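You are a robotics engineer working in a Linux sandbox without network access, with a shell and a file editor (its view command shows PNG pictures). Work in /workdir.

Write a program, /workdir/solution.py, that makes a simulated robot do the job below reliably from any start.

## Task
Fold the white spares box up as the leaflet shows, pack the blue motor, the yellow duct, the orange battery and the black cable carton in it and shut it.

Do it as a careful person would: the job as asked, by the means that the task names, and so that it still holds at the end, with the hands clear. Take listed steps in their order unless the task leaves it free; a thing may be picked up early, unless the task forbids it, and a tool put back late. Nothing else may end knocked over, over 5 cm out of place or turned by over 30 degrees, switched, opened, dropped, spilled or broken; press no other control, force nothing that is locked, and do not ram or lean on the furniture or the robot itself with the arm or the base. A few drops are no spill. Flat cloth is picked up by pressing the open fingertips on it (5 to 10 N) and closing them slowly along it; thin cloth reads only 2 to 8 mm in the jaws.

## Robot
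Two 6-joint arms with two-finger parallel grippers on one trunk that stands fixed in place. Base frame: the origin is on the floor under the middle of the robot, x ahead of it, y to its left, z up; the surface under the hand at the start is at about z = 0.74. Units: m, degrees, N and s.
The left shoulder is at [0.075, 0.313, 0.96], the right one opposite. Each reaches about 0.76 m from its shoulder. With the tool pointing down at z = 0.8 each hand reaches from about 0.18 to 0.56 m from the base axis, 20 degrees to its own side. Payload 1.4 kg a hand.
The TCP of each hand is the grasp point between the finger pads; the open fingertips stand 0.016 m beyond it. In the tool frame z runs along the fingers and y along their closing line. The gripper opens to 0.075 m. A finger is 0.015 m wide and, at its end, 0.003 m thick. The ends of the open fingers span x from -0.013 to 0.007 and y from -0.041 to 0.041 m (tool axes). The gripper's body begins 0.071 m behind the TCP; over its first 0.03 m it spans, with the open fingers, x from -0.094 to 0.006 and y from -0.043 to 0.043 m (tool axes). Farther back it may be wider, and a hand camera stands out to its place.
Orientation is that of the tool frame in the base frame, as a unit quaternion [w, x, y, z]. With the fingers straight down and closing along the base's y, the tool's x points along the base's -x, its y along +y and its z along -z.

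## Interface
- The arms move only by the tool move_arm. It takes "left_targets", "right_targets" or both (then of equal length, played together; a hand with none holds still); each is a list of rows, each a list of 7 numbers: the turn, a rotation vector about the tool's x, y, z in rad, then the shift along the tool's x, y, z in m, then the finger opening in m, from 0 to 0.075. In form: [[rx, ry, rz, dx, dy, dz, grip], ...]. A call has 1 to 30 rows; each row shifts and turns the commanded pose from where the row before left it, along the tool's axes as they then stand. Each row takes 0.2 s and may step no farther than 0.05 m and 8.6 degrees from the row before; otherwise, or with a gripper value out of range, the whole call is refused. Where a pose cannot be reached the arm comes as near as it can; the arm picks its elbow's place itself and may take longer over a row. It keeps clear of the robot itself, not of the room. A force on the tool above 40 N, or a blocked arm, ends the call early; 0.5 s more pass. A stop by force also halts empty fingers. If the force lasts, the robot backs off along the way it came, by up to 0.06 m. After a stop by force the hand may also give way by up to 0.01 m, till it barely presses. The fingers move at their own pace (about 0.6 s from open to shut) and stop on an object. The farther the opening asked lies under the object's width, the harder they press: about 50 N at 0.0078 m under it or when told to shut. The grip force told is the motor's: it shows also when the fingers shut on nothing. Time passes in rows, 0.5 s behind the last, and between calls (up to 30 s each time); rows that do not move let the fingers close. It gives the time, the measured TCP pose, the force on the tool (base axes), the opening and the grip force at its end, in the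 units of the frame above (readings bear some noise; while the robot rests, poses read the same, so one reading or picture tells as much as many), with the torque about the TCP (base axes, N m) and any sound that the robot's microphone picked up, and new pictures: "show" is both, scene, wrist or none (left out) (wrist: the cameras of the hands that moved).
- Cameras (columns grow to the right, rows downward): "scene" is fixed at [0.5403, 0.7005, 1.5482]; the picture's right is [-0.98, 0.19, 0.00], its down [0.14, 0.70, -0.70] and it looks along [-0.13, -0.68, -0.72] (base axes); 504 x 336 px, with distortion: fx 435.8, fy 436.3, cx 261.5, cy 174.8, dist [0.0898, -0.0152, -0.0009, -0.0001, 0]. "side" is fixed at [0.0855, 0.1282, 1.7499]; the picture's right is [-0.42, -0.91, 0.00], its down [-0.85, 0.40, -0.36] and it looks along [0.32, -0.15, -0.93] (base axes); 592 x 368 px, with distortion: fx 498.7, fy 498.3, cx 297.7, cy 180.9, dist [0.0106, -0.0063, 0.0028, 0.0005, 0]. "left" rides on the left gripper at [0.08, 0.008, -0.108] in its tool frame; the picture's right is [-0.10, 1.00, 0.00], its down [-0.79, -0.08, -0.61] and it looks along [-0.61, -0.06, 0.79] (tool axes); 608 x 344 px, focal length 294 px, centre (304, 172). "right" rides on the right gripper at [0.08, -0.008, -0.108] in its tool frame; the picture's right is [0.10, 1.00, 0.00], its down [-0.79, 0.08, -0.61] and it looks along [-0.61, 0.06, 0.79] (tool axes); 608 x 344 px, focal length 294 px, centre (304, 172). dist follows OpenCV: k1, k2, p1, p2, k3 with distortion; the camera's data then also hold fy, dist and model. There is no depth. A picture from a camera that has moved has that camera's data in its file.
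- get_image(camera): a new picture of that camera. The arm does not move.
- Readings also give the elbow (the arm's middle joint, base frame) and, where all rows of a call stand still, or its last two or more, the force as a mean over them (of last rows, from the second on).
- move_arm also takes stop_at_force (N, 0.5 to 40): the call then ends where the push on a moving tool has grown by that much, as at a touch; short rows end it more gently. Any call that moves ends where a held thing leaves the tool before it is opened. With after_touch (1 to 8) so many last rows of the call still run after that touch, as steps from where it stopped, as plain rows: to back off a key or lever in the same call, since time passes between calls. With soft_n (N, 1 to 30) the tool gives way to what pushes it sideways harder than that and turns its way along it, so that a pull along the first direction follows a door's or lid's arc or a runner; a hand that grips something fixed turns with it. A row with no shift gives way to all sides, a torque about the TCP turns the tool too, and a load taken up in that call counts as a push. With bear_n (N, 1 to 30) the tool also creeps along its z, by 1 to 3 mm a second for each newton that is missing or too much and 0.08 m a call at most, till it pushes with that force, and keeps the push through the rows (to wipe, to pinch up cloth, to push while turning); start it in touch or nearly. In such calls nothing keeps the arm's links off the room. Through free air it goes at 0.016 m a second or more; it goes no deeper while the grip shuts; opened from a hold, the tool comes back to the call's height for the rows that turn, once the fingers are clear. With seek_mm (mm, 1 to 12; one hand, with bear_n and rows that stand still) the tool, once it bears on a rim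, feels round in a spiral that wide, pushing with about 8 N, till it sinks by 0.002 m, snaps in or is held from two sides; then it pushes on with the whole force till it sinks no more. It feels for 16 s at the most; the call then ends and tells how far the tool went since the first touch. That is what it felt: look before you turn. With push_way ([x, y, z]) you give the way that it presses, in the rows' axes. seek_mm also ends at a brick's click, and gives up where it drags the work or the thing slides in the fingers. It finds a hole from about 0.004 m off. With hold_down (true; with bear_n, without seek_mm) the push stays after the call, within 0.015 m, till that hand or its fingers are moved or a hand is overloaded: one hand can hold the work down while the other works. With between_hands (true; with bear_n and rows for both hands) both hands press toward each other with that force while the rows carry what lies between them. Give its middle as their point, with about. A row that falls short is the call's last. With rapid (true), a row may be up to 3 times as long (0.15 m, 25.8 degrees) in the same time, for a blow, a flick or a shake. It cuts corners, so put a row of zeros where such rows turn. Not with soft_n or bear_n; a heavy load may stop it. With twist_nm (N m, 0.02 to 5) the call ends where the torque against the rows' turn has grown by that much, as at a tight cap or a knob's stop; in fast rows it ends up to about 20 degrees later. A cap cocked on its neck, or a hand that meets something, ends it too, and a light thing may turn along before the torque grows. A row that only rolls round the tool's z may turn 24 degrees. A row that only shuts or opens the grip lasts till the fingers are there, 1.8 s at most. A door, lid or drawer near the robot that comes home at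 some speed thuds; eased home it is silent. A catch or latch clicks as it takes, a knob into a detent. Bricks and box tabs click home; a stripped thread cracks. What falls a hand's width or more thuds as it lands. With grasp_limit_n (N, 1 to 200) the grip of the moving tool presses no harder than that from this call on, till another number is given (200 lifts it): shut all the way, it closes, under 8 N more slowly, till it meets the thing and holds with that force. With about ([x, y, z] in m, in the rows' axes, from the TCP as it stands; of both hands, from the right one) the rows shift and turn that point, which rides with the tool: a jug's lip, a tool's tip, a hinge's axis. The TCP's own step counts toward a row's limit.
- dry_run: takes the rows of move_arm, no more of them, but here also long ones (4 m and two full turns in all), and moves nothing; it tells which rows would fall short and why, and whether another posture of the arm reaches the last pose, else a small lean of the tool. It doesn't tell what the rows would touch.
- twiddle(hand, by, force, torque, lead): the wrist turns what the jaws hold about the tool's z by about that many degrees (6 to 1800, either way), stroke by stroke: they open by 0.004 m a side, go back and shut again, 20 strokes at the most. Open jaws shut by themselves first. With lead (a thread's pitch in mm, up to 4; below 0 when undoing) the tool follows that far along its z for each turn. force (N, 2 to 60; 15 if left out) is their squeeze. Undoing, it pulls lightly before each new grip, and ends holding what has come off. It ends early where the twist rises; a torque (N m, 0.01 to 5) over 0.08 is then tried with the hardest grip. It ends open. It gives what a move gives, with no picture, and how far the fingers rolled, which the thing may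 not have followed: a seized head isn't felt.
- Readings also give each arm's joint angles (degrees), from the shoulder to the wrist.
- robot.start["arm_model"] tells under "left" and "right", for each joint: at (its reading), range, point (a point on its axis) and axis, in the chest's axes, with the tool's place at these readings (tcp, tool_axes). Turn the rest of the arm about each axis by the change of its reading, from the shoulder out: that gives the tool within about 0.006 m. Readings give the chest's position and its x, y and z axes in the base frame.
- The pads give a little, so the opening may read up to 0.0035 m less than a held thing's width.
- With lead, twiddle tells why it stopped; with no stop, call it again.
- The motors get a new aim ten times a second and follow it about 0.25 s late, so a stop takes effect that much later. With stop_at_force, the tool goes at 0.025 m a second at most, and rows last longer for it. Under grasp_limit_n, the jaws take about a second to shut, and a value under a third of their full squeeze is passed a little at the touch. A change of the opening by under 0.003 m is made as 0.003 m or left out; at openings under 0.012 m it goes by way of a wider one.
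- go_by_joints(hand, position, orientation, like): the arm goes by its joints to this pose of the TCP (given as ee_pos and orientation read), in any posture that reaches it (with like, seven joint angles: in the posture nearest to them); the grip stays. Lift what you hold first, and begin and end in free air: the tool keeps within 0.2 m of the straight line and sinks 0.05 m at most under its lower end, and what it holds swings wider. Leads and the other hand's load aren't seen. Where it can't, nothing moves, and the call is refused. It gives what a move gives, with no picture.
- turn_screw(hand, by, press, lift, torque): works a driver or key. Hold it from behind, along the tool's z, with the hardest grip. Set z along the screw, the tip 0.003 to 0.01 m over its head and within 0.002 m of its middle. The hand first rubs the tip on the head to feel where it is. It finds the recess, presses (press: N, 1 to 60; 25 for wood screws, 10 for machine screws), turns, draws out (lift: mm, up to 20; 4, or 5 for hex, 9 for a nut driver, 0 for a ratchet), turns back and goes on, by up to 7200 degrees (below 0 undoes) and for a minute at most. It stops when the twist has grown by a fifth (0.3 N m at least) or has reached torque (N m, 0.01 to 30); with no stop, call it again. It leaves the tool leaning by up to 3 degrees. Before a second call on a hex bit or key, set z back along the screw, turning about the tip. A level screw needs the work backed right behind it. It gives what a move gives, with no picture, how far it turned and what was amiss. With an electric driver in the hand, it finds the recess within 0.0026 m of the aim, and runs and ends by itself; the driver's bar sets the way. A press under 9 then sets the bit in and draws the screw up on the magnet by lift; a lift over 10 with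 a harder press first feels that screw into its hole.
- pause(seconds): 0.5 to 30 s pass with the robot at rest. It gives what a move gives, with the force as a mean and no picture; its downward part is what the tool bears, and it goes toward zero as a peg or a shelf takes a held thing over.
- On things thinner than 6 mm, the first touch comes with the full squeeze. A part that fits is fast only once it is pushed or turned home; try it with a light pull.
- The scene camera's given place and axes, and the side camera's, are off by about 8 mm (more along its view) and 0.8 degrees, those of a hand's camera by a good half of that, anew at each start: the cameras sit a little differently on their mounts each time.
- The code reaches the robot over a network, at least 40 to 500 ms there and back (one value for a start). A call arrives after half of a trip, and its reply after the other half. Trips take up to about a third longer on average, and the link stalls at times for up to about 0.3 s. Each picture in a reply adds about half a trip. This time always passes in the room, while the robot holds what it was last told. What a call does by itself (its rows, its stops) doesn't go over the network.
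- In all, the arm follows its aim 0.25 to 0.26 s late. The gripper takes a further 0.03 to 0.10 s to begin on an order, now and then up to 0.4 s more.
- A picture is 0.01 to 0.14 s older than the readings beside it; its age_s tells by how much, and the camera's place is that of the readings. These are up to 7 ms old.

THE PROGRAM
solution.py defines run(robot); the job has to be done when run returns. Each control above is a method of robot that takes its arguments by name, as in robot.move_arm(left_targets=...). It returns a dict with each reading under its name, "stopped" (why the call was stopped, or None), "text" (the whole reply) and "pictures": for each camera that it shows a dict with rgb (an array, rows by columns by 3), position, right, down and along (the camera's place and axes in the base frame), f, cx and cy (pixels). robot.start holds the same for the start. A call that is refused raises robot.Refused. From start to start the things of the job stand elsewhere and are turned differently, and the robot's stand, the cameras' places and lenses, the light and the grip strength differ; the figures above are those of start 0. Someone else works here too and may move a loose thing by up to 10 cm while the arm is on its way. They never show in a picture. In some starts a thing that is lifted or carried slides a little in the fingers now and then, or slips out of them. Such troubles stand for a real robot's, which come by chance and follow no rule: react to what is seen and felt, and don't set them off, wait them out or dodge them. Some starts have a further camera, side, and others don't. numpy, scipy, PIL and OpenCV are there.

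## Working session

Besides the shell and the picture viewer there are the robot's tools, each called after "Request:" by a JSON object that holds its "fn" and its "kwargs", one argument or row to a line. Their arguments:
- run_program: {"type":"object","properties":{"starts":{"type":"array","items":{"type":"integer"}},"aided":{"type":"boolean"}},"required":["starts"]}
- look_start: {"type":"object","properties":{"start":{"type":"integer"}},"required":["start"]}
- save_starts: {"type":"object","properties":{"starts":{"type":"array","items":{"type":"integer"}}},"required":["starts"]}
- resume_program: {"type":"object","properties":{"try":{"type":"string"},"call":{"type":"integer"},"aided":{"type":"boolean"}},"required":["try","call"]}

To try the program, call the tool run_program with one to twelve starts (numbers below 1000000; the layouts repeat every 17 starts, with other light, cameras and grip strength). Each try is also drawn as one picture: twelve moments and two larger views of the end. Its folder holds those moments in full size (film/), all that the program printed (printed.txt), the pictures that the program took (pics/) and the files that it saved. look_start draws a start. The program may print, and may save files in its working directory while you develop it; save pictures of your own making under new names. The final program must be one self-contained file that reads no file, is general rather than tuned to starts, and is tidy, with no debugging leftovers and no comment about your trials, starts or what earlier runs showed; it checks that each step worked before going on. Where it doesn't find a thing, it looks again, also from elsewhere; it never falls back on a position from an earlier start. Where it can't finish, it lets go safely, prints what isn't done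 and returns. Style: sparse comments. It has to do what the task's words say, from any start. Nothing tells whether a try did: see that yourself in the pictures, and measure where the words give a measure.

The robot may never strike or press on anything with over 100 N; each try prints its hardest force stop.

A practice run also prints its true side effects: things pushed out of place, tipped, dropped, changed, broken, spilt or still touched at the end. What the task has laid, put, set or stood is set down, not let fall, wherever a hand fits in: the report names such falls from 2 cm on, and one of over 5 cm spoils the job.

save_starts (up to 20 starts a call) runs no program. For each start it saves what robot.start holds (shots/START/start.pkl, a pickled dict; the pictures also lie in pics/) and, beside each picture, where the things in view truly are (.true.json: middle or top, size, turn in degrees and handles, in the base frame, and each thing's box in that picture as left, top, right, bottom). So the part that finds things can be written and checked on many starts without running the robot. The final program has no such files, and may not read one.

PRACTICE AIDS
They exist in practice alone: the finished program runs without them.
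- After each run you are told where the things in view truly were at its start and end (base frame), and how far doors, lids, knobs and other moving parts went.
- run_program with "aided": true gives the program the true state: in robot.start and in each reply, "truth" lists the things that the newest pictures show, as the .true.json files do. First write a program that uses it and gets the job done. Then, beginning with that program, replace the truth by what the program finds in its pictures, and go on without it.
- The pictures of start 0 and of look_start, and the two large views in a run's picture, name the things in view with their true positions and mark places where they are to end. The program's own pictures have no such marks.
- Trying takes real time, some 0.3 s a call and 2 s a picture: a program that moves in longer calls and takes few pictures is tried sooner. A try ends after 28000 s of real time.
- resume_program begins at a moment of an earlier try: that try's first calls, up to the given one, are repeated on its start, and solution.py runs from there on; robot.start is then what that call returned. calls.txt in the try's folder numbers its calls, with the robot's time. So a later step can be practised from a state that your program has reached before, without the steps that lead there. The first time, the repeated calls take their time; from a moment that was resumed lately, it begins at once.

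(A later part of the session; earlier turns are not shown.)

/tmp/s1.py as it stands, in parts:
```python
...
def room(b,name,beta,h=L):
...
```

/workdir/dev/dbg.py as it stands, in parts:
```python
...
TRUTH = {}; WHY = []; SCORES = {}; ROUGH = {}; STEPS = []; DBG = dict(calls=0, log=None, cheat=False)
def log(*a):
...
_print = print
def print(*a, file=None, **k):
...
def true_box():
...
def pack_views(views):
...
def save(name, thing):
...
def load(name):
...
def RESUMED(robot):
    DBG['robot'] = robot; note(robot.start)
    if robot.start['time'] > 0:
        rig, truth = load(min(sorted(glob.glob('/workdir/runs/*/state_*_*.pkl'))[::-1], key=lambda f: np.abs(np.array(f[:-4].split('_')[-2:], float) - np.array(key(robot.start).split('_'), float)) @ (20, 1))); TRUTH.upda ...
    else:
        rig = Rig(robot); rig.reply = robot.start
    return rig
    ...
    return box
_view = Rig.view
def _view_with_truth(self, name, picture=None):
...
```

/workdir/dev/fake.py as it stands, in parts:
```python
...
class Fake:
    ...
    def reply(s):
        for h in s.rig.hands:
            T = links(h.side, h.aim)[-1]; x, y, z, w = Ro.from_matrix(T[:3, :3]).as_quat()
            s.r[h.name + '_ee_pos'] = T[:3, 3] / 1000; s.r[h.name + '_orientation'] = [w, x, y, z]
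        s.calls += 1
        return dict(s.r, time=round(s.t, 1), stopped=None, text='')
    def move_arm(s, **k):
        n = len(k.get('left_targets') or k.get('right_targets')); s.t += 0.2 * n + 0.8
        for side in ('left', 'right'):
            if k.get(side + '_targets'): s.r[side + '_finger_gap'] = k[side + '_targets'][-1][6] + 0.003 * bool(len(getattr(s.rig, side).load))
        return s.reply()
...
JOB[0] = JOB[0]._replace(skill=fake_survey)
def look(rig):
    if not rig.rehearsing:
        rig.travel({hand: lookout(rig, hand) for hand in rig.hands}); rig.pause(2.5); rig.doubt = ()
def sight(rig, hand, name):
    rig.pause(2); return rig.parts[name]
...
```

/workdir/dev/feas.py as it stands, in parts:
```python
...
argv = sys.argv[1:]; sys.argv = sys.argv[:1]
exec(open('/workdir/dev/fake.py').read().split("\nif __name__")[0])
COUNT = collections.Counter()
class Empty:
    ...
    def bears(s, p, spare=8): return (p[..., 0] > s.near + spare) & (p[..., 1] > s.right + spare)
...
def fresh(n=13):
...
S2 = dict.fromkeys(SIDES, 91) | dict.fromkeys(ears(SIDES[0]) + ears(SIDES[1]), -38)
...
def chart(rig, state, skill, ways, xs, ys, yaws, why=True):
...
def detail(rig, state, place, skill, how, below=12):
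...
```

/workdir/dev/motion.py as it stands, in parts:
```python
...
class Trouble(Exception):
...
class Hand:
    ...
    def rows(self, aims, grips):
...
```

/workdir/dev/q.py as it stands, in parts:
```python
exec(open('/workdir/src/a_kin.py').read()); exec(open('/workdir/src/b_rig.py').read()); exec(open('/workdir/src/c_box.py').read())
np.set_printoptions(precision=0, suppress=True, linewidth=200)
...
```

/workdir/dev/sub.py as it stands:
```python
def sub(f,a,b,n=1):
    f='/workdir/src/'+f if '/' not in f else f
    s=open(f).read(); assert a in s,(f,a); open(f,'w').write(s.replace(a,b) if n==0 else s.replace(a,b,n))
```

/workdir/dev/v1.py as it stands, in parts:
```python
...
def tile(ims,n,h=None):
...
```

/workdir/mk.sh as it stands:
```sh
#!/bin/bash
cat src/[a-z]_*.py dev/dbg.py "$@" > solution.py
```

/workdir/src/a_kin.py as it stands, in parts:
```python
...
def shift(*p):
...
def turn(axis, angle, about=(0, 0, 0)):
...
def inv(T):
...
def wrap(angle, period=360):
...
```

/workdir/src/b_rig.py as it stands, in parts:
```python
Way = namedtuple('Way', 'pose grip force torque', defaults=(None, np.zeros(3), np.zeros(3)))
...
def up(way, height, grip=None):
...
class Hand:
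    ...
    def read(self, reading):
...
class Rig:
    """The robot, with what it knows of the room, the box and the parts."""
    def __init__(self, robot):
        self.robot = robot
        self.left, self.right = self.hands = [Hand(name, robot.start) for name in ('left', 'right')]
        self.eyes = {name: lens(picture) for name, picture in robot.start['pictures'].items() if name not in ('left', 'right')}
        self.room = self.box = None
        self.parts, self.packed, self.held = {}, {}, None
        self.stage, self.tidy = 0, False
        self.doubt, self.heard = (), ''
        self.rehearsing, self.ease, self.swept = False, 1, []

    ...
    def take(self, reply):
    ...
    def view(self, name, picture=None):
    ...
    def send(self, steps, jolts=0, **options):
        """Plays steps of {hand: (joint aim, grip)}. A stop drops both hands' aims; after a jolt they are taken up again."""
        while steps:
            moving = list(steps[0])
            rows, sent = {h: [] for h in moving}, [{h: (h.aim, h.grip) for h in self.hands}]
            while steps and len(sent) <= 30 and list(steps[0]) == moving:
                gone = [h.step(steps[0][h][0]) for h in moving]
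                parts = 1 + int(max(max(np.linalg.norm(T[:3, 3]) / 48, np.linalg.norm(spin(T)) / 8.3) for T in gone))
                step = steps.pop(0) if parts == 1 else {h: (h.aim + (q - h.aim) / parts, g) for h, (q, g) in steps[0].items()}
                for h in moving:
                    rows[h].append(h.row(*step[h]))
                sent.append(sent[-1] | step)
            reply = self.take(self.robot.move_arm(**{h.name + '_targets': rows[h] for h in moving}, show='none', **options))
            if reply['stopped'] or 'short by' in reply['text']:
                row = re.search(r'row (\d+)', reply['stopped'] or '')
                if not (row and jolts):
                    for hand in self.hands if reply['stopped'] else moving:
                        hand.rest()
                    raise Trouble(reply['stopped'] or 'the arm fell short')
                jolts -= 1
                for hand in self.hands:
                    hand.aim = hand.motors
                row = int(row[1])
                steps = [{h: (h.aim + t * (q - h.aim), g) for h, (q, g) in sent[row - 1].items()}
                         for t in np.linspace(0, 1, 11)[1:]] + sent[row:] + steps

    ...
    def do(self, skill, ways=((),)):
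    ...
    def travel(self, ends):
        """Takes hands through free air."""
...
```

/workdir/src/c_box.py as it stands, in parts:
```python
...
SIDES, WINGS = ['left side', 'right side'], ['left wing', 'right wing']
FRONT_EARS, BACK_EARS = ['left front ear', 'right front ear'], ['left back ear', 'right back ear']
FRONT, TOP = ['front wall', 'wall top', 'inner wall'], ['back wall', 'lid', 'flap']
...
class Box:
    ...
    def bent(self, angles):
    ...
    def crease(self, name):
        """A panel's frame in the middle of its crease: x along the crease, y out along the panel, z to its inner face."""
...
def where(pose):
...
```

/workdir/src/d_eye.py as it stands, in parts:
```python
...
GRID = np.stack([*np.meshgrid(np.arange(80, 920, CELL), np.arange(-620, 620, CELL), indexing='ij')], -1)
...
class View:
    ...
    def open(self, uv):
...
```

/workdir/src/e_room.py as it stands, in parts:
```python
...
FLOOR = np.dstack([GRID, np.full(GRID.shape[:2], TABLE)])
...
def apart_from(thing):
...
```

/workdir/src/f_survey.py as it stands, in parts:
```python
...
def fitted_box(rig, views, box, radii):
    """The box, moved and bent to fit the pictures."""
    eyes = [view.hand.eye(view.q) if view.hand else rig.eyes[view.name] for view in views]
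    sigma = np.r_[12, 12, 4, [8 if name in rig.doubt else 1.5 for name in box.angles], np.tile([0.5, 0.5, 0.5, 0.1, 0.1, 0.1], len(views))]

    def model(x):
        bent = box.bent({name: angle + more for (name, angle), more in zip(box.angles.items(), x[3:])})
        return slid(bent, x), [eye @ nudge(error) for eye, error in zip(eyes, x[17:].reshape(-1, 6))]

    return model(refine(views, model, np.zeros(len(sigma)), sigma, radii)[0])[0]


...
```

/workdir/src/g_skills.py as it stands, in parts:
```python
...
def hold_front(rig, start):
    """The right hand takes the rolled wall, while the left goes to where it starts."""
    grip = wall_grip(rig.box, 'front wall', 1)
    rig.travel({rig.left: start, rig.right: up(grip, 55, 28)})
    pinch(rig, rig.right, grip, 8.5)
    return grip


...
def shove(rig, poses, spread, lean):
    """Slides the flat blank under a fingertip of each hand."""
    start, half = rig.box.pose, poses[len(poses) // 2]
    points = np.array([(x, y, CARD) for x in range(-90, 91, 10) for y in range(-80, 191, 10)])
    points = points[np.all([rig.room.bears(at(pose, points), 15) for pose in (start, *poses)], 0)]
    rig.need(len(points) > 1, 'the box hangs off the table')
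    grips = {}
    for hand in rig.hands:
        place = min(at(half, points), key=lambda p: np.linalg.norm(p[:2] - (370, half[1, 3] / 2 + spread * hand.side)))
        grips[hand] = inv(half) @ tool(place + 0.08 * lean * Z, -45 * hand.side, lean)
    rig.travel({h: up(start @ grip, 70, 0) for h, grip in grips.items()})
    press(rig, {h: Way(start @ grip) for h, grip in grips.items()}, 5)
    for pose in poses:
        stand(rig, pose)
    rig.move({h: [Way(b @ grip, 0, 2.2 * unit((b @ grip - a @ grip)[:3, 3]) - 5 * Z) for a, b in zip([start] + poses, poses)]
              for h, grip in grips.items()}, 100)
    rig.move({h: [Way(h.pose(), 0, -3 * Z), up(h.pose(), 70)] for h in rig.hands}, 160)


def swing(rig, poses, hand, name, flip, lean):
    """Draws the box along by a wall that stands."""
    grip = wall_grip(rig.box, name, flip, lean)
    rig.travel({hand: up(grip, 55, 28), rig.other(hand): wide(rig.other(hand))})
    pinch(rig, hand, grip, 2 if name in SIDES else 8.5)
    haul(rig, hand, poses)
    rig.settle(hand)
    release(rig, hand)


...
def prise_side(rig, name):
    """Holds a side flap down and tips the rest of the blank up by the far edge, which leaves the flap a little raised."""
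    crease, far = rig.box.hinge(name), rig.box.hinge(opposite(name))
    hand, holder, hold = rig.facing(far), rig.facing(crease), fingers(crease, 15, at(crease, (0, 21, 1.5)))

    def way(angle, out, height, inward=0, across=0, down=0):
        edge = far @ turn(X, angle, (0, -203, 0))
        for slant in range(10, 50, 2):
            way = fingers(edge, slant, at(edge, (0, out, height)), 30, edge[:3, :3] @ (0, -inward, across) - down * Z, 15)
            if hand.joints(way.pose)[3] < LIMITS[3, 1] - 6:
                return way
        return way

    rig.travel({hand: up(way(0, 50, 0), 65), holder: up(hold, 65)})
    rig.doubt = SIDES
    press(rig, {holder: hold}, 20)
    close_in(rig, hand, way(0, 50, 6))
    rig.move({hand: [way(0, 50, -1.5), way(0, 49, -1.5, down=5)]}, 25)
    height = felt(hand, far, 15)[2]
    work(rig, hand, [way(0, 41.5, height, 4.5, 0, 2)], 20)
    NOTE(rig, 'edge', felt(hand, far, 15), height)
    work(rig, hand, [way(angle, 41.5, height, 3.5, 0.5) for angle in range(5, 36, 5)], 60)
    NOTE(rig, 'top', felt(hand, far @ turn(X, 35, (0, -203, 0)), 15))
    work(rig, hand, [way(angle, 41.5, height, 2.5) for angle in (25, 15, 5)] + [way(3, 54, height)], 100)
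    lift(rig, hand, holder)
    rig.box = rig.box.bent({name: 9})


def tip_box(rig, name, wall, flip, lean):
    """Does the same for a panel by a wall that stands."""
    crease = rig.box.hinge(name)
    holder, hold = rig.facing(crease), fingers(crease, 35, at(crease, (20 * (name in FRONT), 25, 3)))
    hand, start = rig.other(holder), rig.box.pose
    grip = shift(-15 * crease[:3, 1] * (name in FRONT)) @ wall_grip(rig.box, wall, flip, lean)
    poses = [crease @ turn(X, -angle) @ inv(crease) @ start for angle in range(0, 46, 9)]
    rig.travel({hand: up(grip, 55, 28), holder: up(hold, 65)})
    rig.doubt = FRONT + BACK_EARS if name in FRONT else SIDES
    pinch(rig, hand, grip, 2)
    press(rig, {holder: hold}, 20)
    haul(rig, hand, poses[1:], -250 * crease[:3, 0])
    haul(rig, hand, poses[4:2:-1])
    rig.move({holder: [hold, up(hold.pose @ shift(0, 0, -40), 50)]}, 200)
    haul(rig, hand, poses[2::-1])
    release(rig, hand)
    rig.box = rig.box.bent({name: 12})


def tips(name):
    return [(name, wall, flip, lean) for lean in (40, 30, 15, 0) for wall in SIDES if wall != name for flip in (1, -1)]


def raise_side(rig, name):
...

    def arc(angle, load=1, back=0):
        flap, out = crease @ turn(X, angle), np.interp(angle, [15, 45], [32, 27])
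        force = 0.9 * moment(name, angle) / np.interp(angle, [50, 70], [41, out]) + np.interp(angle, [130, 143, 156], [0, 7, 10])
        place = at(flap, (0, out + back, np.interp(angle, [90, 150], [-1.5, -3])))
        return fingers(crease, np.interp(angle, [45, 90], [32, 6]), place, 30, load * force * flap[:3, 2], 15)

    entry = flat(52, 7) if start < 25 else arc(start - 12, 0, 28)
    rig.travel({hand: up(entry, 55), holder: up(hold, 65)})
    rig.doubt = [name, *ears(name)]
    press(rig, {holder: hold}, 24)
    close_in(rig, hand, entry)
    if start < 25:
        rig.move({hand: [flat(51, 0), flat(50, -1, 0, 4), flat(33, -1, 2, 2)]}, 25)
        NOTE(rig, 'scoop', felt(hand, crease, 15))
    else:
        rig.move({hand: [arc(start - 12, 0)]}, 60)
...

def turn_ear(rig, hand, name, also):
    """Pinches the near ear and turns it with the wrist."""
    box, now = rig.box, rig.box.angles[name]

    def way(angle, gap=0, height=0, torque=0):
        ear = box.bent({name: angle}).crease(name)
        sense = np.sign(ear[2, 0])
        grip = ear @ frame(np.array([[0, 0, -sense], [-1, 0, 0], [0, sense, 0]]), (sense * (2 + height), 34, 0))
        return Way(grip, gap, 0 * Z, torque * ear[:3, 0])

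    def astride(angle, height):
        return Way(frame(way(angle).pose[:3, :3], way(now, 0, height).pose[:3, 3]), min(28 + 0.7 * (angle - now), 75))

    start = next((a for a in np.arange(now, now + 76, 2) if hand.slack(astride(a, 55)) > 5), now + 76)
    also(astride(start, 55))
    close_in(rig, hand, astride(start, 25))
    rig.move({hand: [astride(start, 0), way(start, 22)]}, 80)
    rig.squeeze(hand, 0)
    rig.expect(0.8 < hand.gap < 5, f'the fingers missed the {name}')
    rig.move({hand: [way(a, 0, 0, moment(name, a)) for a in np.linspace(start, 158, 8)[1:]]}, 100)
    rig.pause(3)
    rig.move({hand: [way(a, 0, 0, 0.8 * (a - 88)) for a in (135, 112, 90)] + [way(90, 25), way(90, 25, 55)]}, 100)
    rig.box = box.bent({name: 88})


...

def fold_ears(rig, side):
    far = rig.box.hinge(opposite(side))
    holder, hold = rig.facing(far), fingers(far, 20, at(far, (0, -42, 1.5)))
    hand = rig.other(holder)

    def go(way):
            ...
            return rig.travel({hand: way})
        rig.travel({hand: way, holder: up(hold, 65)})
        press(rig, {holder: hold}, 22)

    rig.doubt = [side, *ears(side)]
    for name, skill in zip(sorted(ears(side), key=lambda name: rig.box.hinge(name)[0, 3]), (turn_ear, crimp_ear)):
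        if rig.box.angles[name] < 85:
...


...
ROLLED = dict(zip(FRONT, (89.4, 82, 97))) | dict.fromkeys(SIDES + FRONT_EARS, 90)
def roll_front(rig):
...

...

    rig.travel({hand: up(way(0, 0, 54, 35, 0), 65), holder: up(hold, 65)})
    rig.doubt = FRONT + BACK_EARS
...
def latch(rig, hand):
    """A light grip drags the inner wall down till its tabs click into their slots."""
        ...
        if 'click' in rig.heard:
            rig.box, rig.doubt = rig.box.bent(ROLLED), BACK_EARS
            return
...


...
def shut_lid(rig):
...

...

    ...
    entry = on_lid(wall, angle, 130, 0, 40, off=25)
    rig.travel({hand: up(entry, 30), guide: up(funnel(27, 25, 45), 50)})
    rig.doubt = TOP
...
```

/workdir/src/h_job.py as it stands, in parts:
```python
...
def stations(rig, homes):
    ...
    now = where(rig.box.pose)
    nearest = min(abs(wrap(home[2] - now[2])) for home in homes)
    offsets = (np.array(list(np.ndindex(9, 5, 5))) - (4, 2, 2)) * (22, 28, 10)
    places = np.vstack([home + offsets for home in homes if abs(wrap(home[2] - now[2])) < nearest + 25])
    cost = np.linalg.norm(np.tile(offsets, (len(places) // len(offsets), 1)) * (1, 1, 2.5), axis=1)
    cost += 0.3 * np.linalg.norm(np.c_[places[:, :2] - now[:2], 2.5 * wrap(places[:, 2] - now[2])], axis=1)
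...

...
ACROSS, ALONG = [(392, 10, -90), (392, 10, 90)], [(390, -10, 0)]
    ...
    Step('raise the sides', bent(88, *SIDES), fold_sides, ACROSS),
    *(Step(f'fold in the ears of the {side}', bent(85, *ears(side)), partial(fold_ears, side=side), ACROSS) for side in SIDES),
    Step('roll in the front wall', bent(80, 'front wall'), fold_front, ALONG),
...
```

View /workdir/runs/058_start13/film.png

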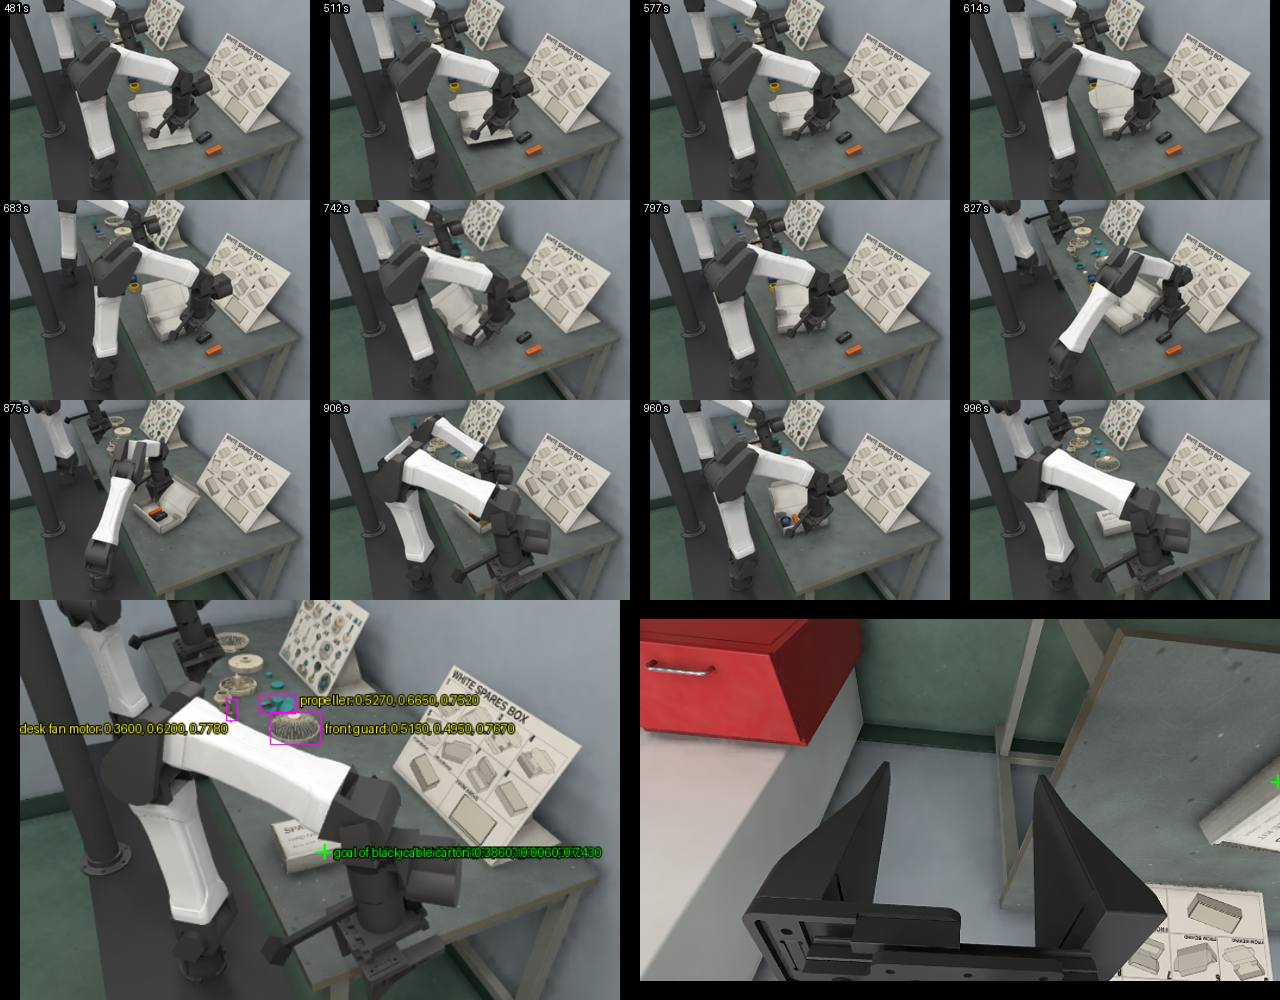

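```bash
cd /workdir; cp -r src bak/src_1535
python3 - <<'E'
exec(open('/workdir/dev/sub.py').read())
sub('f_survey.py','''    sigma = np.r_[12, 12, 4, [8 if name in rig.doubt else 1.5 for name in box.angles], np.tile([0.5, 0.5, 0.5, 0.1, 0.1, 0.1], len(views))]
''','''    loose = [8 if name in rig.doubt else 0.1 if name in rig.fixed else 1.5 for name in box.angles]
    sigma = np.r_[12, 12, 4, loose, np.tile([0.5, 0.5, 0.5, 0.1, 0.1, 0.1], len(views))]
''')
sub('b_rig.py',"self.doubt, self.heard = (), ''","self.doubt, self.fixed, self.heard = (), (), ''")
sub('g_skills.py',"rig.box, rig.doubt = rig.box.bent(ROLLED), BACK_EARS","rig.box, rig.doubt, rig.fixed = rig.box.bent(ROLLED), BACK_EARS, ROLLED")
sub('b_rig.py','''            reply = self.take(self.robot.move_arm(**{h.name + '_targets': rows[h] for h in moving}, show='none', **options))
''','''            try:
                reply = self.take(self.robot.move_arm(**{h.name + '_targets': rows[h] for h in moving}, show='none', **options))
            except self.robot.Refused as refusal:
                for h in moving:
                    h.aim, h.grip = sent[0][h]
                raise Trouble(str(refusal))
''')
sub('f_survey.py','''def look(rig):''','''def approach(rig, ends):
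    """Takes hands to where their work begins, and sees that nobody has moved the box meanwhile."""
    rig.travel(ends)
    if not rig.rehearsing:
        views = [rig.view(name) for name in (*rig.eyes, *(hand.name for hand in ends))]
        PEEKED(rig, views)


def look(rig):''')
import re
s=open('src/g_skills.py').read()
for a in ["rig.travel({rig.left: start, rig.right","rig.travel({h: up(start @ grip","rig.travel({hand: up(grip, 55, 28), rig.other","rig.travel({hand: up(way(0, 50, 0), 65)","rig.travel({hand: up(grip, 55, 28), holder","rig.travel({hand: up(entry, 55), holder","rig.travel({hand: way, holder","rig.travel({hand: up(way(0, 0, 54","rig.travel({hand: up(entry, 30), guide"]:
    assert a in s,a; s=s.replace(a,a.replace('rig.travel(','approach(rig, '))
open('src/g_skills.py','w').write(s)
sub('g_skills.py','def tip_box(rig, name, wall, flip, lean):','def tip_box(rig, name, wall, flip, lean, back):')
sub('g_skills.py',"shift(-15 * crease[:3, 1] * (name in FRONT))","shift(-back * crease[:3, 1])")
sub('g_skills.py',"    return [(name, wall, flip, lean) for lean in (40, 30, 15, 0) for wall in SIDES if wall != name for flip in (1, -1)]",
"    return [(name, wall, flip, lean, back) for lean in (40, 30, 15, 0) for back in ((15, 3) if name in FRONT else (0,))\n            for wall in SIDES if wall != name for flip in (1, -1)]")
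s=open('dev/dbg.py').read()
s=s.replace("_view = Rig.view","""def PEEKED(rig, views):
    t = rig.reply['time']; rig.swept = []
    save('peek_%07.1f.pkl' % t, (rig, pack_views(views), rig.box, rig.box, TRUTH))
    if 'white spares box' in TRUTH and hasattr(rig, 'gauge'):
        off = where(inv(rig.gauge @ true_box().pose) @ rig.box.pose)
        if np.abs(off).max() > 4: log('  ', t, 'PEEK box off', off)
_view = Rig.view""").replace("TRUTH.update(truth); DBG['stage'] = -1","TRUTH.update(truth); DBG['stage'] = -1; rig.fixed = getattr(rig, 'fixed', ROLLED if rig.stage > 5 else ())")
open('dev/dbg.py','w').write(s)
s=open('dev/fake.py').read()
s=s.replace("def sight(rig","def approach(rig, ends): rig.travel(ends)\ndef sight(rig")
open('dev/fake.py','w').write(s)
E
./mk.sh; export OMP_NUM_THREADS=1 OPENBLAS_NUM_THREADS=1; (python3 dev/fake.py 0 2 > /tmp/a.txt 2>&1 &  python3 dev/fake.py 7 5 > /tmp/b.txt 2>&1; wait); cat /tmp/a.txt /tmp/b.txt
```

```text
0 time 624 calls 327 cpu 18 {'parks': 2, 'moves': 2, 'roll in the front wall, rai': 1}
2 time 638 calls 338 cpu 19 {'parks': 3, 'moves': 2, 'roll in the front wall, rai': 1}
7 time 640 calls 335 cpu 18 {'parks': 2, 'moves': 3, 'roll in the front wall, rai': 1}
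     >> Trying to fold in the ears of the right side: there is no room to fold in the ears of the right side.
     >> Trying to fold in the ears of the right side: there is no room to fold in the ears of the right side.
     >> Trying to fold in the ears of the right side: there is no room to fold in the ears of the right side.
5 time 224 calls 110 cpu 14 {'parks': 2, 'moves': 2, 'troubles': 3}
```

```bash
cd /workdir; export OMP_NUM_THREADS=1 OPENBLAS_NUM_THREADS=1; sed -i "s/stopped=None, text='')/stopped=None, text='heard: click')/; s/^verbose = .*/&\ndef debug(rig): pass/" dev/fake.py; (python3 dev/fake.py 0 2 7 > /tmp/a.txt 2>&1 &  python3 dev/fake.py -v 5 > /tmp/b.txt 2>&1; wait); cat /tmp/a.txt; cut -c1-220 /tmp/b.txt | head -40
```

```text
0 time 624 calls 327 cpu 21 {'parks': 2, 'moves': 2, 'roll in the front wall, rai': 1}
2 time 638 calls 338 cpu 25 {'parks': 3, 'moves': 2, 'roll in the front wall, rai': 1}
7 time 640 calls 335 cpu 24 {'parks': 2, 'moves': 3, 'roll in the front wall, rai': 1}
  box [265.  56. -72.] off [0. 0. 0.] near/right 192 -324 {}
  0 awkward (orange battery black cable carton)
  17.9 parked orange battery [ 368.  -268.     5.9]
  34.0 parked black cable carton [ 512. -268.    4.]
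  34.0 move to [326.  10. -90.] shove (120 10)
  49.8 raise the sides 0.81
  153.6 move to [ 326.  -46. -110.] swing (left left side -1 15)
  168.2 fold in the ears of the left side 1
>> Trying to fold in the ears of the right side: there is no room to fold in the ears of the right side.
      [('the box would touch something', 226), ('an arm would come too near something', 59), ('the left hand cannot reach so far', 9), ('the right hand cannot reach so far', 6)]
  220.2 awkward ()
>> Trying to fold in the ears of the right side: there is no room to fold in the ears of the right side.
      [('the box would touch something', 236), ('an arm would come too near something', 59), ('the right hand cannot reach so far', 4), ('there is no room to fold in the ears of the right side', 1)]
  224.0 awkward ()
>> Trying to fold in the ears of the right side: there is no room to fold in the ears of the right side.
      [('the box would touch something', 236), ('an arm would come too near something', 59), ('the right hand cannot reach so far', 4), ('there is no room to fold in the ears of the right side', 1)]
>> debug stop
5 time 224 calls 110 cpu 16 {'parks': 2, 'moves': 2, 'troubles': 3}
```

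```bash
cd /workdir; export OMP_NUM_THREADS=1 OPENBLAS_NUM_THREADS=1; sed -i "s/^def debug(rig): pass//" dev/fake.py; cat > dev/f6.py <<'E'
exec(open('/workdir/dev/feas.py').read())
from PIL import Image
ims=[]
for n in (0,2,5,7,11,13,14):
    f=[f for f in sorted(glob.glob('/workdir/runs/*_start*/state_*.pkl')) if int(f.split('_start')[1].split('/')[0]) % 17 == n][0]
    r=load(f)[0]; room=r.room
    im=np.zeros(GRID.shape[:2]+(3,),np.uint8); im[room.bears(FLOOR,0)]=90; im[room.bare&room.bears(FLOOR,0)]=150; im[room.apart<=0]=(200,40,40); im[apart_from(r.box)<2]=255
    for p in r.parts.values(): im[apart_from(p)<1]=(0,0,255)
    for x in range(100,900,100): im[(x-80)//4,::4]=(255,255,0)
    for y in range(-600,601,100): im[::4,(y+620)//4]=(255,255,0)
    ims.append(im[::-1,::-1]); _print(n,f,room.near,room.right)
ims.append(0*ims[0])
Image.fromarray(np.vstack([np.hstack(ims[:4]),np.hstack(ims[4:])])).save('/workdir/v/a.png')
E
python3 dev/f6.py; grep -n "heard" dev/fake.py src/*.py
```

```text
0 /workdir/runs/048_start0/state_0.pkl 192 -280
2 /workdir/runs/048_start2/state_0.pkl 324 -424
5 /workdir/runs/048_start5/state_0.pkl 192 -324
7 /workdir/runs/048_start7/state_0.pkl 220 -420
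11 /workdir/runs/048_start11/state_0.pkl 192 -580
13 /workdir/runs/049_start13/state_00083.0_56626.pkl 228 -324
14 /workdir/runs/048_start14/state_0.pkl 192 -376
dev/fake.py:17:        return dict(s.r, time=round(s.t, 1), stopped=None, text='heard: click')
dev/fake.py:26:def hook(self, robot): init(self, robot); robot.rig = self; self.heard = 'click'
src/b_rig.py:133:        self.doubt, self.fixed, self.heard = (), (), ''
src/b_rig.py:146:        self.heard += ' '.join(re.findall(r'heard.*', reply['text']))
src/g_skills.py:360:    seat, rig.heard = rig.box.pose @ tool((0, -55.5, 6)), 'click' * rig.rehearsing
src/g_skills.py:369:            if 'click' in rig.heard or felt(hand, seat)[2] > -1:
src/g_skills.py:372:        if 'click' in rig.heard:
```

View /workdir/v/a.png

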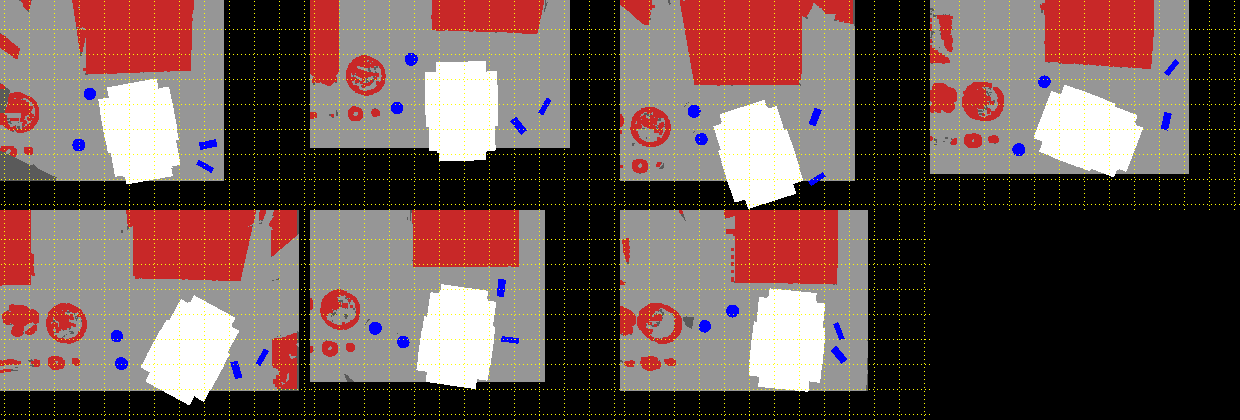

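```bash
cd /workdir; export OMP_NUM_THREADS=1 OPENBLAS_NUM_THREADS=1; python3 - <<'E'
exec(open('/workdir/dev/sub.py').read())
sub('g_skills.py','def turn_ear(rig, hand, name, also):','def turn_ear(rig, hand, name, also, lean):')
sub('g_skills.py',"(sense * (2 + height), 34, 0))\n        return Way(grip, gap","(sense * (2 + height), 34 + 0.35 * lean, 0))\n        return Way(grip @ turn(Y, -lean), gap")
sub('g_skills.py','def fold_ears(rig, side):','def fold_ears(rig, side, lean):')
sub('g_skills.py','(turn_ear, crimp_ear))','(partial(turn_ear, lean=lean), crimp_ear))')
sub('h_job.py','partial(fold_ears, side=side), ACROSS) for side in SIDES)','lambda rig, side=side: rig.do(fold_ears, [(side, 0), (side, 15), (side, 28)]),\n           ACROSS) for side in SIDES)')
sub('h_job.py','''    nearest = min(abs(wrap(home[2] - now[2])) for home in homes)
''','')
sub('h_job.py',''' for home in homes if abs(wrap(home[2] - now[2])) < nearest + 25])''',''' for home in homes])''')
sub('h_job.py','(len(places) // len(offsets), 1)','(len(homes), 1)')
sub('dev/fake.py',"def sight(rig","def latch(rig, hand): rig.box, rig.doubt = rig.box.bent(ROLLED), ()\ndef sight(rig")
sub('dev/fake.py',"            if k.get(side + '_targets'): s.r[side + '_finger_gap'] = k[side + '_targets'][-1][6] + 0.003 * bool(len(getattr(s.rig, side).load))","            if k.get(side + '_targets'): s.r[side + '_finger_gap'] = k[side + '_targets'][-1][6] + 0.003 * bool(len(getattr(s.rig, side).load)) + 0.008 * (s.rig.stage == 5 and 'grasp_limit_n' in k and k[side + '_targets'][-1][6] == 0)")
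E
./mk.sh; cat > dev/f4.py <<'E'
exec(open('/workdir/dev/feas.py').read())
rig=fresh()
for lean in (0,15,28):
    chart(rig,S2,fold_ears,[(SIDES[0],lean)],(300,325,350,380,410,440),(-40,-10,10,40),(-120,-105,-90,-75,-60))
detail(rig,S2,(325,10,-90),fold_ears,(SIDES[0],28))
detail(rig,S2,(380,10,-105),fold_ears,(SIDES[0],15))
E
time python3 dev/f4.py
```

```text
      yaw -120   yaw -105   yaw -90    yaw -75    yaw -60   ys [-40, -10, 10, 40]
 300  . . . .    . . . .    . . . .    . . . .    . . . .
 325  . . . .    5 6 6 .    . . . .    . . . .    . . . .
 350  . . . .    # 8 . .    4 4 4 5    . . . .    . . . .
 380  . . . .    . . . .    # # # #    8 7 7 8    . . . .
 410  . . . .    . . . .    # # # #    # # # #    . . . 5
 440  . . . .    . . . .    . . . #    # # # #    . . . .
    [('the left hand cann@approach:45', 38), ('an arm would come @approach:45', 34), ('an arm would come @turn_ear:1427', 11), ('an arm would come @turn_ear:1426', 6), ('an arm would come @turn_ear:1432', 6)]
      yaw -120   yaw -105   yaw -90    yaw -75    yaw -60   ys [-40, -10, 10, 40]
 300  . . . .    . . . .    . . . .    . . . .    . . . .
 325  . . . .    4 . . .    . . . .    . . . .    . . . .
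 350  . . . .    . . . .    # # # #    . . . .    . . . .
 380  . . . .    . . . .    # # # 8    # # # #    8 8 7 6
 410  . . . .    . . . .    # # # 3    # # # #    # # # #
 440  . . . .    . . . .    . . . .    # # # #    # # . .
    [('the left hand cann@approach:45', 47), ('an arm would come @approach:45', 24), ('an arm would come @turn_ear:1427', 11), ('the left hand cann@turn_ear:1427', 3), ('an arm would come @turn_ear:1426', 2)]
      yaw -120   yaw -105   yaw -90    yaw -75    yaw -60   ys [-40, -10, 10, 40]
 300  . . . .    . . . .    . . . .    . . . .    . . . .
 325  . . . .    . . . .    8 8 7 .    . . . .    . . . .
 350  . . . .    . . . .    # # 5 .    5 5 5 4    . . . .
 380  . . . .    . . . .    # 6 . .    # # # #    # # # #
 410  . . . .    . . . .    # . . .    # # # #    # # # #
 440  . . . .    . . . .    . . . .    # # # #    # # . .
    [('the left hand cann@approach:45', 58), ('an arm would come @approach:45', 18), ('an arm would come @turn_ear:1426', 8), ('an arm would come @turn_ear:1430', 5), ('the left hand cann@turn_ear:1427', 2)]
fold_ears (325, 10, -90) (left side 28)
    sl:72 left joints -174.0 (array([  42.,   21.,  116.,   71.,   88., -176.]), array([0., 0., 0., 0., 0., 0.]))
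    cl:64 left plate 10.6 fingerB
fold_ears (380, 10, -105) (left side 15)
    sl:72 left joints -184.8 (array([  29.,   21.,  113.,   61.,   90., -180.]), array([0., 0., 0., 0., 0., 0.]))
real	0m16.613s
user	0m16.444s
sys	0m0.092s
```

```bash
cd /workdir; export OMP_NUM_THREADS=1 OPENBLAS_NUM_THREADS=1; (python3 dev/fake.py 0 2 > /tmp/a.txt 2>&1 &  python3 dev/fake.py -v 5 > /tmp/b.txt 2>&1; wait); cat /tmp/a.txt; cut -c1-220 /tmp/b.txt | head -60
```

```text
0 time 650 calls 321 cpu 24 {'parks': 2, 'moves': 7}
2 time 681 calls 340 cpu 25 {'parks': 3, 'moves': 8}
  box [265.  56. -72.] off [0. 0. 0.] near/right 192 -324 {}
  0 awkward (blue motor orange battery black cable carton)
  16.5 parked blue motor [416.  356.    8.9]
  34.4 parked orange battery [ 352.  -268.     6.3]
  50.7 parked black cable carton [ 464. -236.    9.]
  50.7 move to [326.  10. -90.] shove (120 10)
  66.5 raise the sides 0.81
  170.3 fold in the ears of the left side 0.77
  217.3 fold in the ears of the right side 0.88
  264.5 move to [390. -10. -10.] swing (right right side 1 15)
  281.3 roll in the front wall 1
  338.7 raise the lid 0.63
  368.2 fold the left wing 0.41
  403.7 move to [365. -30.  32.] swing (left front wall 1 15)
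  419.7 fold the right wing 1
  451.2 move to [380.   0. -15.] swing (left front wall 1 15)
  467.2 fold the flap 1
  492.0 move to [385.  30. -75.] swing (left front wall 1 15)
  509.0 pack the black cable carton 1
  528.2 pack the orange battery 1
  548.0 pack the yellow duct 1
  573.0 pack the blue motor 0.80
  597.6 move to [380.   0.  -3.] swing (left front wall 1 15)
  613.4 shut the lid 1
>> The box is folded, packed and shut.
5 time 648 calls 324 cpu 20 {'parks': 3, 'moves': 6}
```

```bash
cd /workdir; for d in runs/048_* runs/049* runs/058*; do echo $d $(stat -c %y $d/solution.py $d/log.txt $d/film.png | cut -c12-19); ls -l --time-style=full-iso $d/*.pkl | awk '{print $7}' | cut -c1-8 | sort | sed -n '1p;$p' | xargs; done; grep -h "cpu" runs/058*/log.txt | tail -1
```

```text
runs/048_start0 12:44:14 00:00:00
12:46:13 13:32:33
runs/048_start11 12:44:14 00:00:00
12:46:14 13:32:46
runs/048_start14 12:44:42 00:00:00
12:46:28 13:32:50
runs/048_start2 12:44:43 00:00:00
12:46:39 13:32:36
runs/048_start5 12:44:13 00:00:00
12:46:11 13:32:40
runs/048_start7 12:44:14 00:00:00
12:46:19 13:32:43
runs/049_start13 13:33:28 13:47:40 00:00:00
13:35:23 13:47:40
runs/058_start13 15:12:03 15:26:35 00:00:00
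15:12:05 15:26:32
== 937.5 stage 14 shut the lid | cpu 24stat: cannot statx 'runs/048_start0/log.txt': No such file or directory
stat: cannot statx 'runs/048_start11/log.txt': No such file or directory
stat: cannot statx 'runs/048_start14/log.txt': No such file or directory
stat: cannot statx 'runs/048_start2/log.txt': No such file or directory
stat: cannot statx 'runs/048_start5/log.txt': No such file or directory
stat: cannot statx 'runs/048_start7/log.txt': No such file or directory
```

```bash
cd /workdir; ./mk.sh; cp -r src bak/src_1540; cat > dev/sum.py <<'E'
import sys,glob,re
for d in sorted(glob.glob(f'/workdir/runs/{sys.argv[1]}_start*'), key=lambda d:int(d.split('start')[1])):
    try: L=open(d+'/log.txt').read().splitlines()
    except OSError: print(d,'no log'); continue
    st=[l for l in L if l.startswith('==')]
    print(d.split('/')[-1],'| stages', ' '.join(l.split()[3]+'@'+l.split()[1].split('.')[0] for l in st), '|', L[-1][:60])
    last=None
    for l in L:
        if ('>> Trying' in l or '!' in l[:4] and 'click' not in l or 'PEEK' in l or 'Error' in l) and l!=last: print('     ',l[:150]); last=l
E
```

```text
(no output)
```

Request:
{"fn": "run_program", "kwargs": {
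  "starts": [0,1,2,3,4,5,6,7,8,9,10,15],
  "aided": true
}}

```text
start 0: the program ran to its end; ended at 1120 s after 864 calls; force stops 6, the hardest at 42 N; side effects: none; picture: runs/059_start0/film.png
truly, at the start (base frame, m): white spares box middle [0.442, 0.069, 0.741], turned 101.0 degrees; blue motor middle [0.34, 0.307, 0.754], turned -18.0 degrees; white spares box inside top [0.44, 0.069, 0.743], turned 101.0 degrees; yellow duct middle [0.546, 0.265, 0.753], turned 122.0 degrees; orange battery middle [0.26, -0.199, 0.75], turned -120.0 degrees; black cable carton middle [0.348, -0.211, 0.749], turned -78.0 degrees; white spares box left lid wing middle [0.309, -0.071, 0.741], turned to 0.0 degrees (shut 90.0, open 0.0); white spares box left back ear middle [0.387, -0.066, 0.741], turned to 0.0 degrees (shut 90.0, open 0.0); spinner nut middle [0.315, 0.505, 0.749], turned -90.0 degrees; white spares box left side middle [0.465, -0.051, 0.741], turned to 0.0 degrees (shut 90.0, open 0.0); white spares box lid middle [0.29, 0.04, 0.741], turned to -0.0 degrees (shut 90.0, open 0.0); white spares box lid flap middle [0.221, 0.026, 0.741], turned to 0.0 degrees (shut 90.0, open 0.0); guard ring nut middle [0.31, 0.585, 0.746], turned -90.0 degrees; white spares box back wall middle [0.363, 0.054, 0.741], turned to -0.0 degrees (shut 90.0, open 0.0); desk fan motor middle [0.31, 0.67, 0.778], turned -90.0 degrees; white spares box left front ear middle [0.545, -0.035, 0.741], turned to -0.0 degrees (shut 90.0, open 0.0)
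truly, at the end (base frame, m): white spares box middle [0.381, 0.175, 0.741], turned -2.0 degrees; blue motor middle [0.32, 0.171, 0.757], turned -22.0 degrees; white spares box inside top [0.381, 0.177, 0.743], turned -2.0 degrees; yellow duct middle [0.446, 0.162, 0.756], turned 128.0 degrees; orange battery middle [0.363, 0.173, 0.753], turned -92.0 degrees; black cable carton middle [0.402, 0.169, 0.752], turned -95.0 degrees; spinner nut middle [0.315, 0.505, 0.749], turned -90.0 degrees; guard ring nut middle [0.31, 0.585, 0.746], turned -90.0 degrees; white spares box left lid wing middle [0.288, 0.267, 0.826], turned to 90.5 degrees (shut 90.0, open 0.0); white spares box lid flap middle [0.385, 0.279, 0.886], turned to 49.5 degrees (shut 90.0, open 0.0); white spares box lid middle [0.385, 0.277, 0.821], turned to 37.8 degrees (shut 90.0, open 0.0); front guard middle [0.465, 0.545, 0.767], turned -90.0 degrees; white spares box left back ear middle [0.306, 0.234, 0.761], turned to 89.2 degrees (shut 90.0, open 0.0); white spares box back wall middle [0.384, 0.25, 0.755], turned to 39.8 degrees (shut 90.0, open 0.0); white spares box right lid wing middle [0.481, 0.259, 0.826], turned to 91.0 degrees (shut 90.0, open 0.0); white spares box left side middle [0.28, 0.179, 0.762], turned to 91.8 degrees (shut 90.0, open 0.0)
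truly, parts that move: white spares box left lid wing turns from 90 (shut) to 0 (open) degrees: 0 at the start, 0 to 157.4 on the way, 90.5 at the end; white spares box left back ear turns from 90 (shut) to 0 (open) degrees: 0 at the start, -74.2 to 158.8 on the way, 89.2 at the end; white spares box left side turns from 90 (shut) to 0 (open) degrees: 0 at the start, -0.1 to 159.4 on the way, 91.8 at the end; white spares box lid turns from 90 (shut) to 0 (open) degrees: -0 at the start, -0.2 to 86.1 on the way, 37.8 at the end; white spares box lid flap turns from 90 (shut) to 0 (open) degrees: 0 at the start, -11.7 to 110.4 on the way, 49.5 at the end; white spares box back wall turns from 90 (shut) to 0 (open) degrees: -0 at the start, -2 to 91.7 on the way, 39.8 at the end; white spares box left front ear turns from 90 (shut) to 0 (open) degrees: -0 at the start, -74.2 to 162.1 on the way, 89.5 at the end; white spares box right back ear turns from 90 (shut) to 0 (open) degrees: 0 at the start, -76.2 to 158.7 on the way, 89.4 at the end
Trying to raise the sides: the right side still lies flat.
Trying to raise the sides: the right side still lies flat.
Trying to roll in the front wall: the arm fell short.
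Trying to pack the orange battery: stopped in row 2 (right hand): the force on the tool passed its limit at 40 N (the readings are from after the stop); the commanded pose is now the measured one.
Trying to shut the lid: stopped in row 11 (left hand): the force on the tool passed its limit at 40 N (the readings are from after the stop); the commanded pose is now the measured one.
The box is folded, packed and shut.

start 1: the program ran to its end; ended at 1446 s after 1085 calls; force stops 5, the hardest at 44 N; side effects: none; picture: runs/059_start1/film.png
truly, at the start (base frame, m): white spares box middle [0.416, 0.074, 0.741], turned 70.0 degrees; blue motor middle [0.542, 0.318, 0.754], turned 79.0 degrees; white spares box inside top [0.415, 0.075, 0.743], turned 70.0 degrees; yellow duct middle [0.383, 0.293, 0.753], turned -23.0 degrees; orange battery middle [0.495, -0.211, 0.75], turned 147.0 degrees; black cable carton middle [0.394, -0.202, 0.749], turned -25.0 degrees; white spares box left side middle [0.373, -0.041, 0.741], turned to 0.0 degrees (shut 90.0, open 0.0); white spares box left back ear middle [0.3, -0.013, 0.741], turned to 0.0 degrees (shut 90.0, open 0.0); white spares box left front ear middle [0.45, -0.069, 0.741], turned to 0.0 degrees (shut 90.0, open 0.0); white spares box left lid wing middle [0.23, 0.024, 0.741], turned to 0.0 degrees (shut 90.0, open 0.0); white spares box back wall middle [0.342, 0.102, 0.741], turned to -0.0 degrees (shut 90.0, open 0.0); white spares box lid middle [0.272, 0.128, 0.741], turned to -0.0 degrees (shut 90.0, open 0.0); white spares box right lid wing middle [0.309, 0.234, 0.741], turned to 0.0 degrees (shut 90.0, open 0.0); white spares box lid flap middle [0.206, 0.152, 0.741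], turned to -0.0 degrees (shut 90.0, open 0.0); white spares box right back ear middle [0.385, 0.216, 0.741], turned to 0.0 degrees (shut 90.0, open 0.0); white spares box front wall middle [0.491, 0.046, 0.741], turned to -0.0 degrees (shut 90.0, open 0.0)
truly, at the end (base frame, m): white spares box middle [0.39, -0.11, 0.741], turned 2.0 degrees; blue motor middle [0.325, -0.105, 0.757], turned 81.0 degrees; white spares box inside top [0.39, -0.108, 0.743], turned 2.0 degrees; yellow duct middle [0.458, -0.092, 0.756], turned -20.0 degrees; orange battery middle [0.371, -0.127, 0.753], turned -89.0 degrees; black cable carton middle [0.409, -0.095, 0.752], turned 93.0 degrees; spinner nut middle [0.415, 0.455, 0.749], turned -90.0 degrees; guard ring nut middle [0.41, 0.535, 0.746], turned -90.0 degrees; desk fan motor middle [0.41, 0.62, 0.778], turned -90.0 degrees; front guard middle [0.565, 0.495, 0.767], turned -90.0 degrees; white spares box wall top middle [0.392, -0.166, 0.783], turned to 85.5 degrees (shut 90.0, open 0.0); white spares box front wall middle [0.392, -0.169, 0.762], turned to 89.3 degrees (shut 90.0, open 0.0); white spares box inner wall middle [0.392, -0.162, 0.763], turned to 93.5 degrees (shut 90.0, open 0.0); white spares box left side middle [0.288, -0.114, 0.762], turned to 89.3 degrees (shut 90.0, open 0.0); white spares box lid flap middle [0.381, 0.105, 0.794], turned to 1.0 degrees (shut 90.0, open 0.0)
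truly, parts that move: white spares box left side turns from 90 (shut) to 0 (open) degrees: 0 at the start, -0.1 to 160.3 on the way, 89.3 at the end; white spares box left back ear turns from 90 (shut) to 0 (open) degrees: 0 at the start, -77.5 to 158.2 on the way, 90.1 at the end; white spares box left front ear turns from 90 (shut) to 0 (open) degrees: 0 at the start, -77.5 to 166.6 on the way, 89.5 at the end; white spares box left lid wing turns from 90 (shut) to 0 (open) degrees: 0 at the start, 0 to 158.9 on the way, 88.3 at the end; white spares box back wall turns from 90 (shut) to 0 (open) degrees: -0 at the start, -0.8 to 91.6 on the way, 7.7 at the end; white spares box lid turns from 90 (shut) to 0 (open) degrees: -0 at the start, -0.1 to 92.4 on the way, 14.2 at the end; white spares box right lid wing turns from 90 (shut) to 0 (open) degrees: 0 at the start, -0.7 to 157.4 on the way, 88.1 at the end; white spares box lid flap turns from 90 (shut) to 0 (open) degrees: -0 at the start, -46.4 to 111.9 on the way, 1 at the end
Trying to fold in the ears of the right side: the arm fell short.
Trying to pack the orange battery: the orange battery has moved.
Trying to shut the lid: stopped in row 11 (left hand): the force on the tool passed its limit at 44 N (the readings are from after the stop); the commanded pose is now the measured one.
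Trying to shut the lid: the arm fell short.
Not done: shut the lid.

start 2: the program ran to its end; ended at 713 s after 470 calls; force stops 0; side effects: none; picture: runs/059_start2/film.png
truly, at the start (base frame, m): white spares box middle [0.521, 0.013, 0.741], turned 91.0 degrees; blue motor middle [0.681, 0.214, 0.754], turned 172.0 degrees; white spares box inside top [0.519, 0.013, 0.743], turned 91.0 degrees; yellow duct middle [0.485, 0.271, 0.753], turned 12.0 degrees; orange battery middle [0.494, -0.32, 0.75], turned -27.0 degrees; black cable carton middle [0.416, -0.216, 0.749], turned 39.0 degrees; white spares box left lid wing middle [0.366, -0.101, 0.741], turned to 0.0 degrees (shut 90.0, open 0.0); white spares box lid flap middle [0.296, 0.009, 0.741], turned to -0.0 degrees (shut 90.0, open 0.0); white spares box left back ear middle [0.444, -0.11, 0.741], turned to 0.0 degrees (shut 90.0, open 0.0); white spares box lid middle [0.366, 0.01, 0.741], turned to -0.0 degrees (shut 90.0, open 0.0); desk fan motor middle [0.46, 0.52, 0.778], turned -90.0 degrees; guard ring nut middle [0.46, 0.435, 0.746], turned -90.0 degrees; white spares box back wall middle [0.441, 0.012, 0.741], turned to -0.0 degrees (shut 90.0, open 0.0); spinner nut middle [0.465, 0.355, 0.749], turned -90.0 degrees; white spares box left side middle [0.523, -0.109, 0.741], turned to 0.0 degrees (shut 90.0, open 0.0); white spares box right lid wing middle [0.362, 0.122, 0.741], turned to 0.0 degrees (shut 90.0, open 0.0)
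truly, at the end (base frame, m): white spares box middle [0.392, -0.012, 0.741], turned 1.0 degrees; blue motor middle [0.397, 0.324, 0.754], turned -176.0 degrees; white spares box inside top [0.392, -0.01, 0.743], turned 1.0 degrees; yellow duct middle [0.364, 0.421, 0.753], turned 37.0 degrees; orange battery middle [0.494, -0.32, 0.75], turned -27.0 degrees; black cable carton middle [0.399, -0.249, 0.749], turned 8.0 degrees; desk fan motor middle [0.46, 0.52, 0.778], turned -90.0 degrees; guard ring nut middle [0.46, 0.435, 0.746], turned -90.0 degrees; spinner nut middle [0.465, 0.355, 0.749], turned -90.0 degrees; white spares box lid flap middle [0.388, 0.212, 0.742], turned to -0.0 degrees (shut 90.0, open 0.0); white spares box left lid wing middle [0.277, 0.143, 0.742], turned to 1.2 degrees (shut 90.0, open 0.0); white spares box lid middle [0.389, 0.142, 0.742], turned to -0.0 degrees (shut 90.0, open 0.0); front guard middle [0.615, 0.395, 0.767], turned -90.0 degrees
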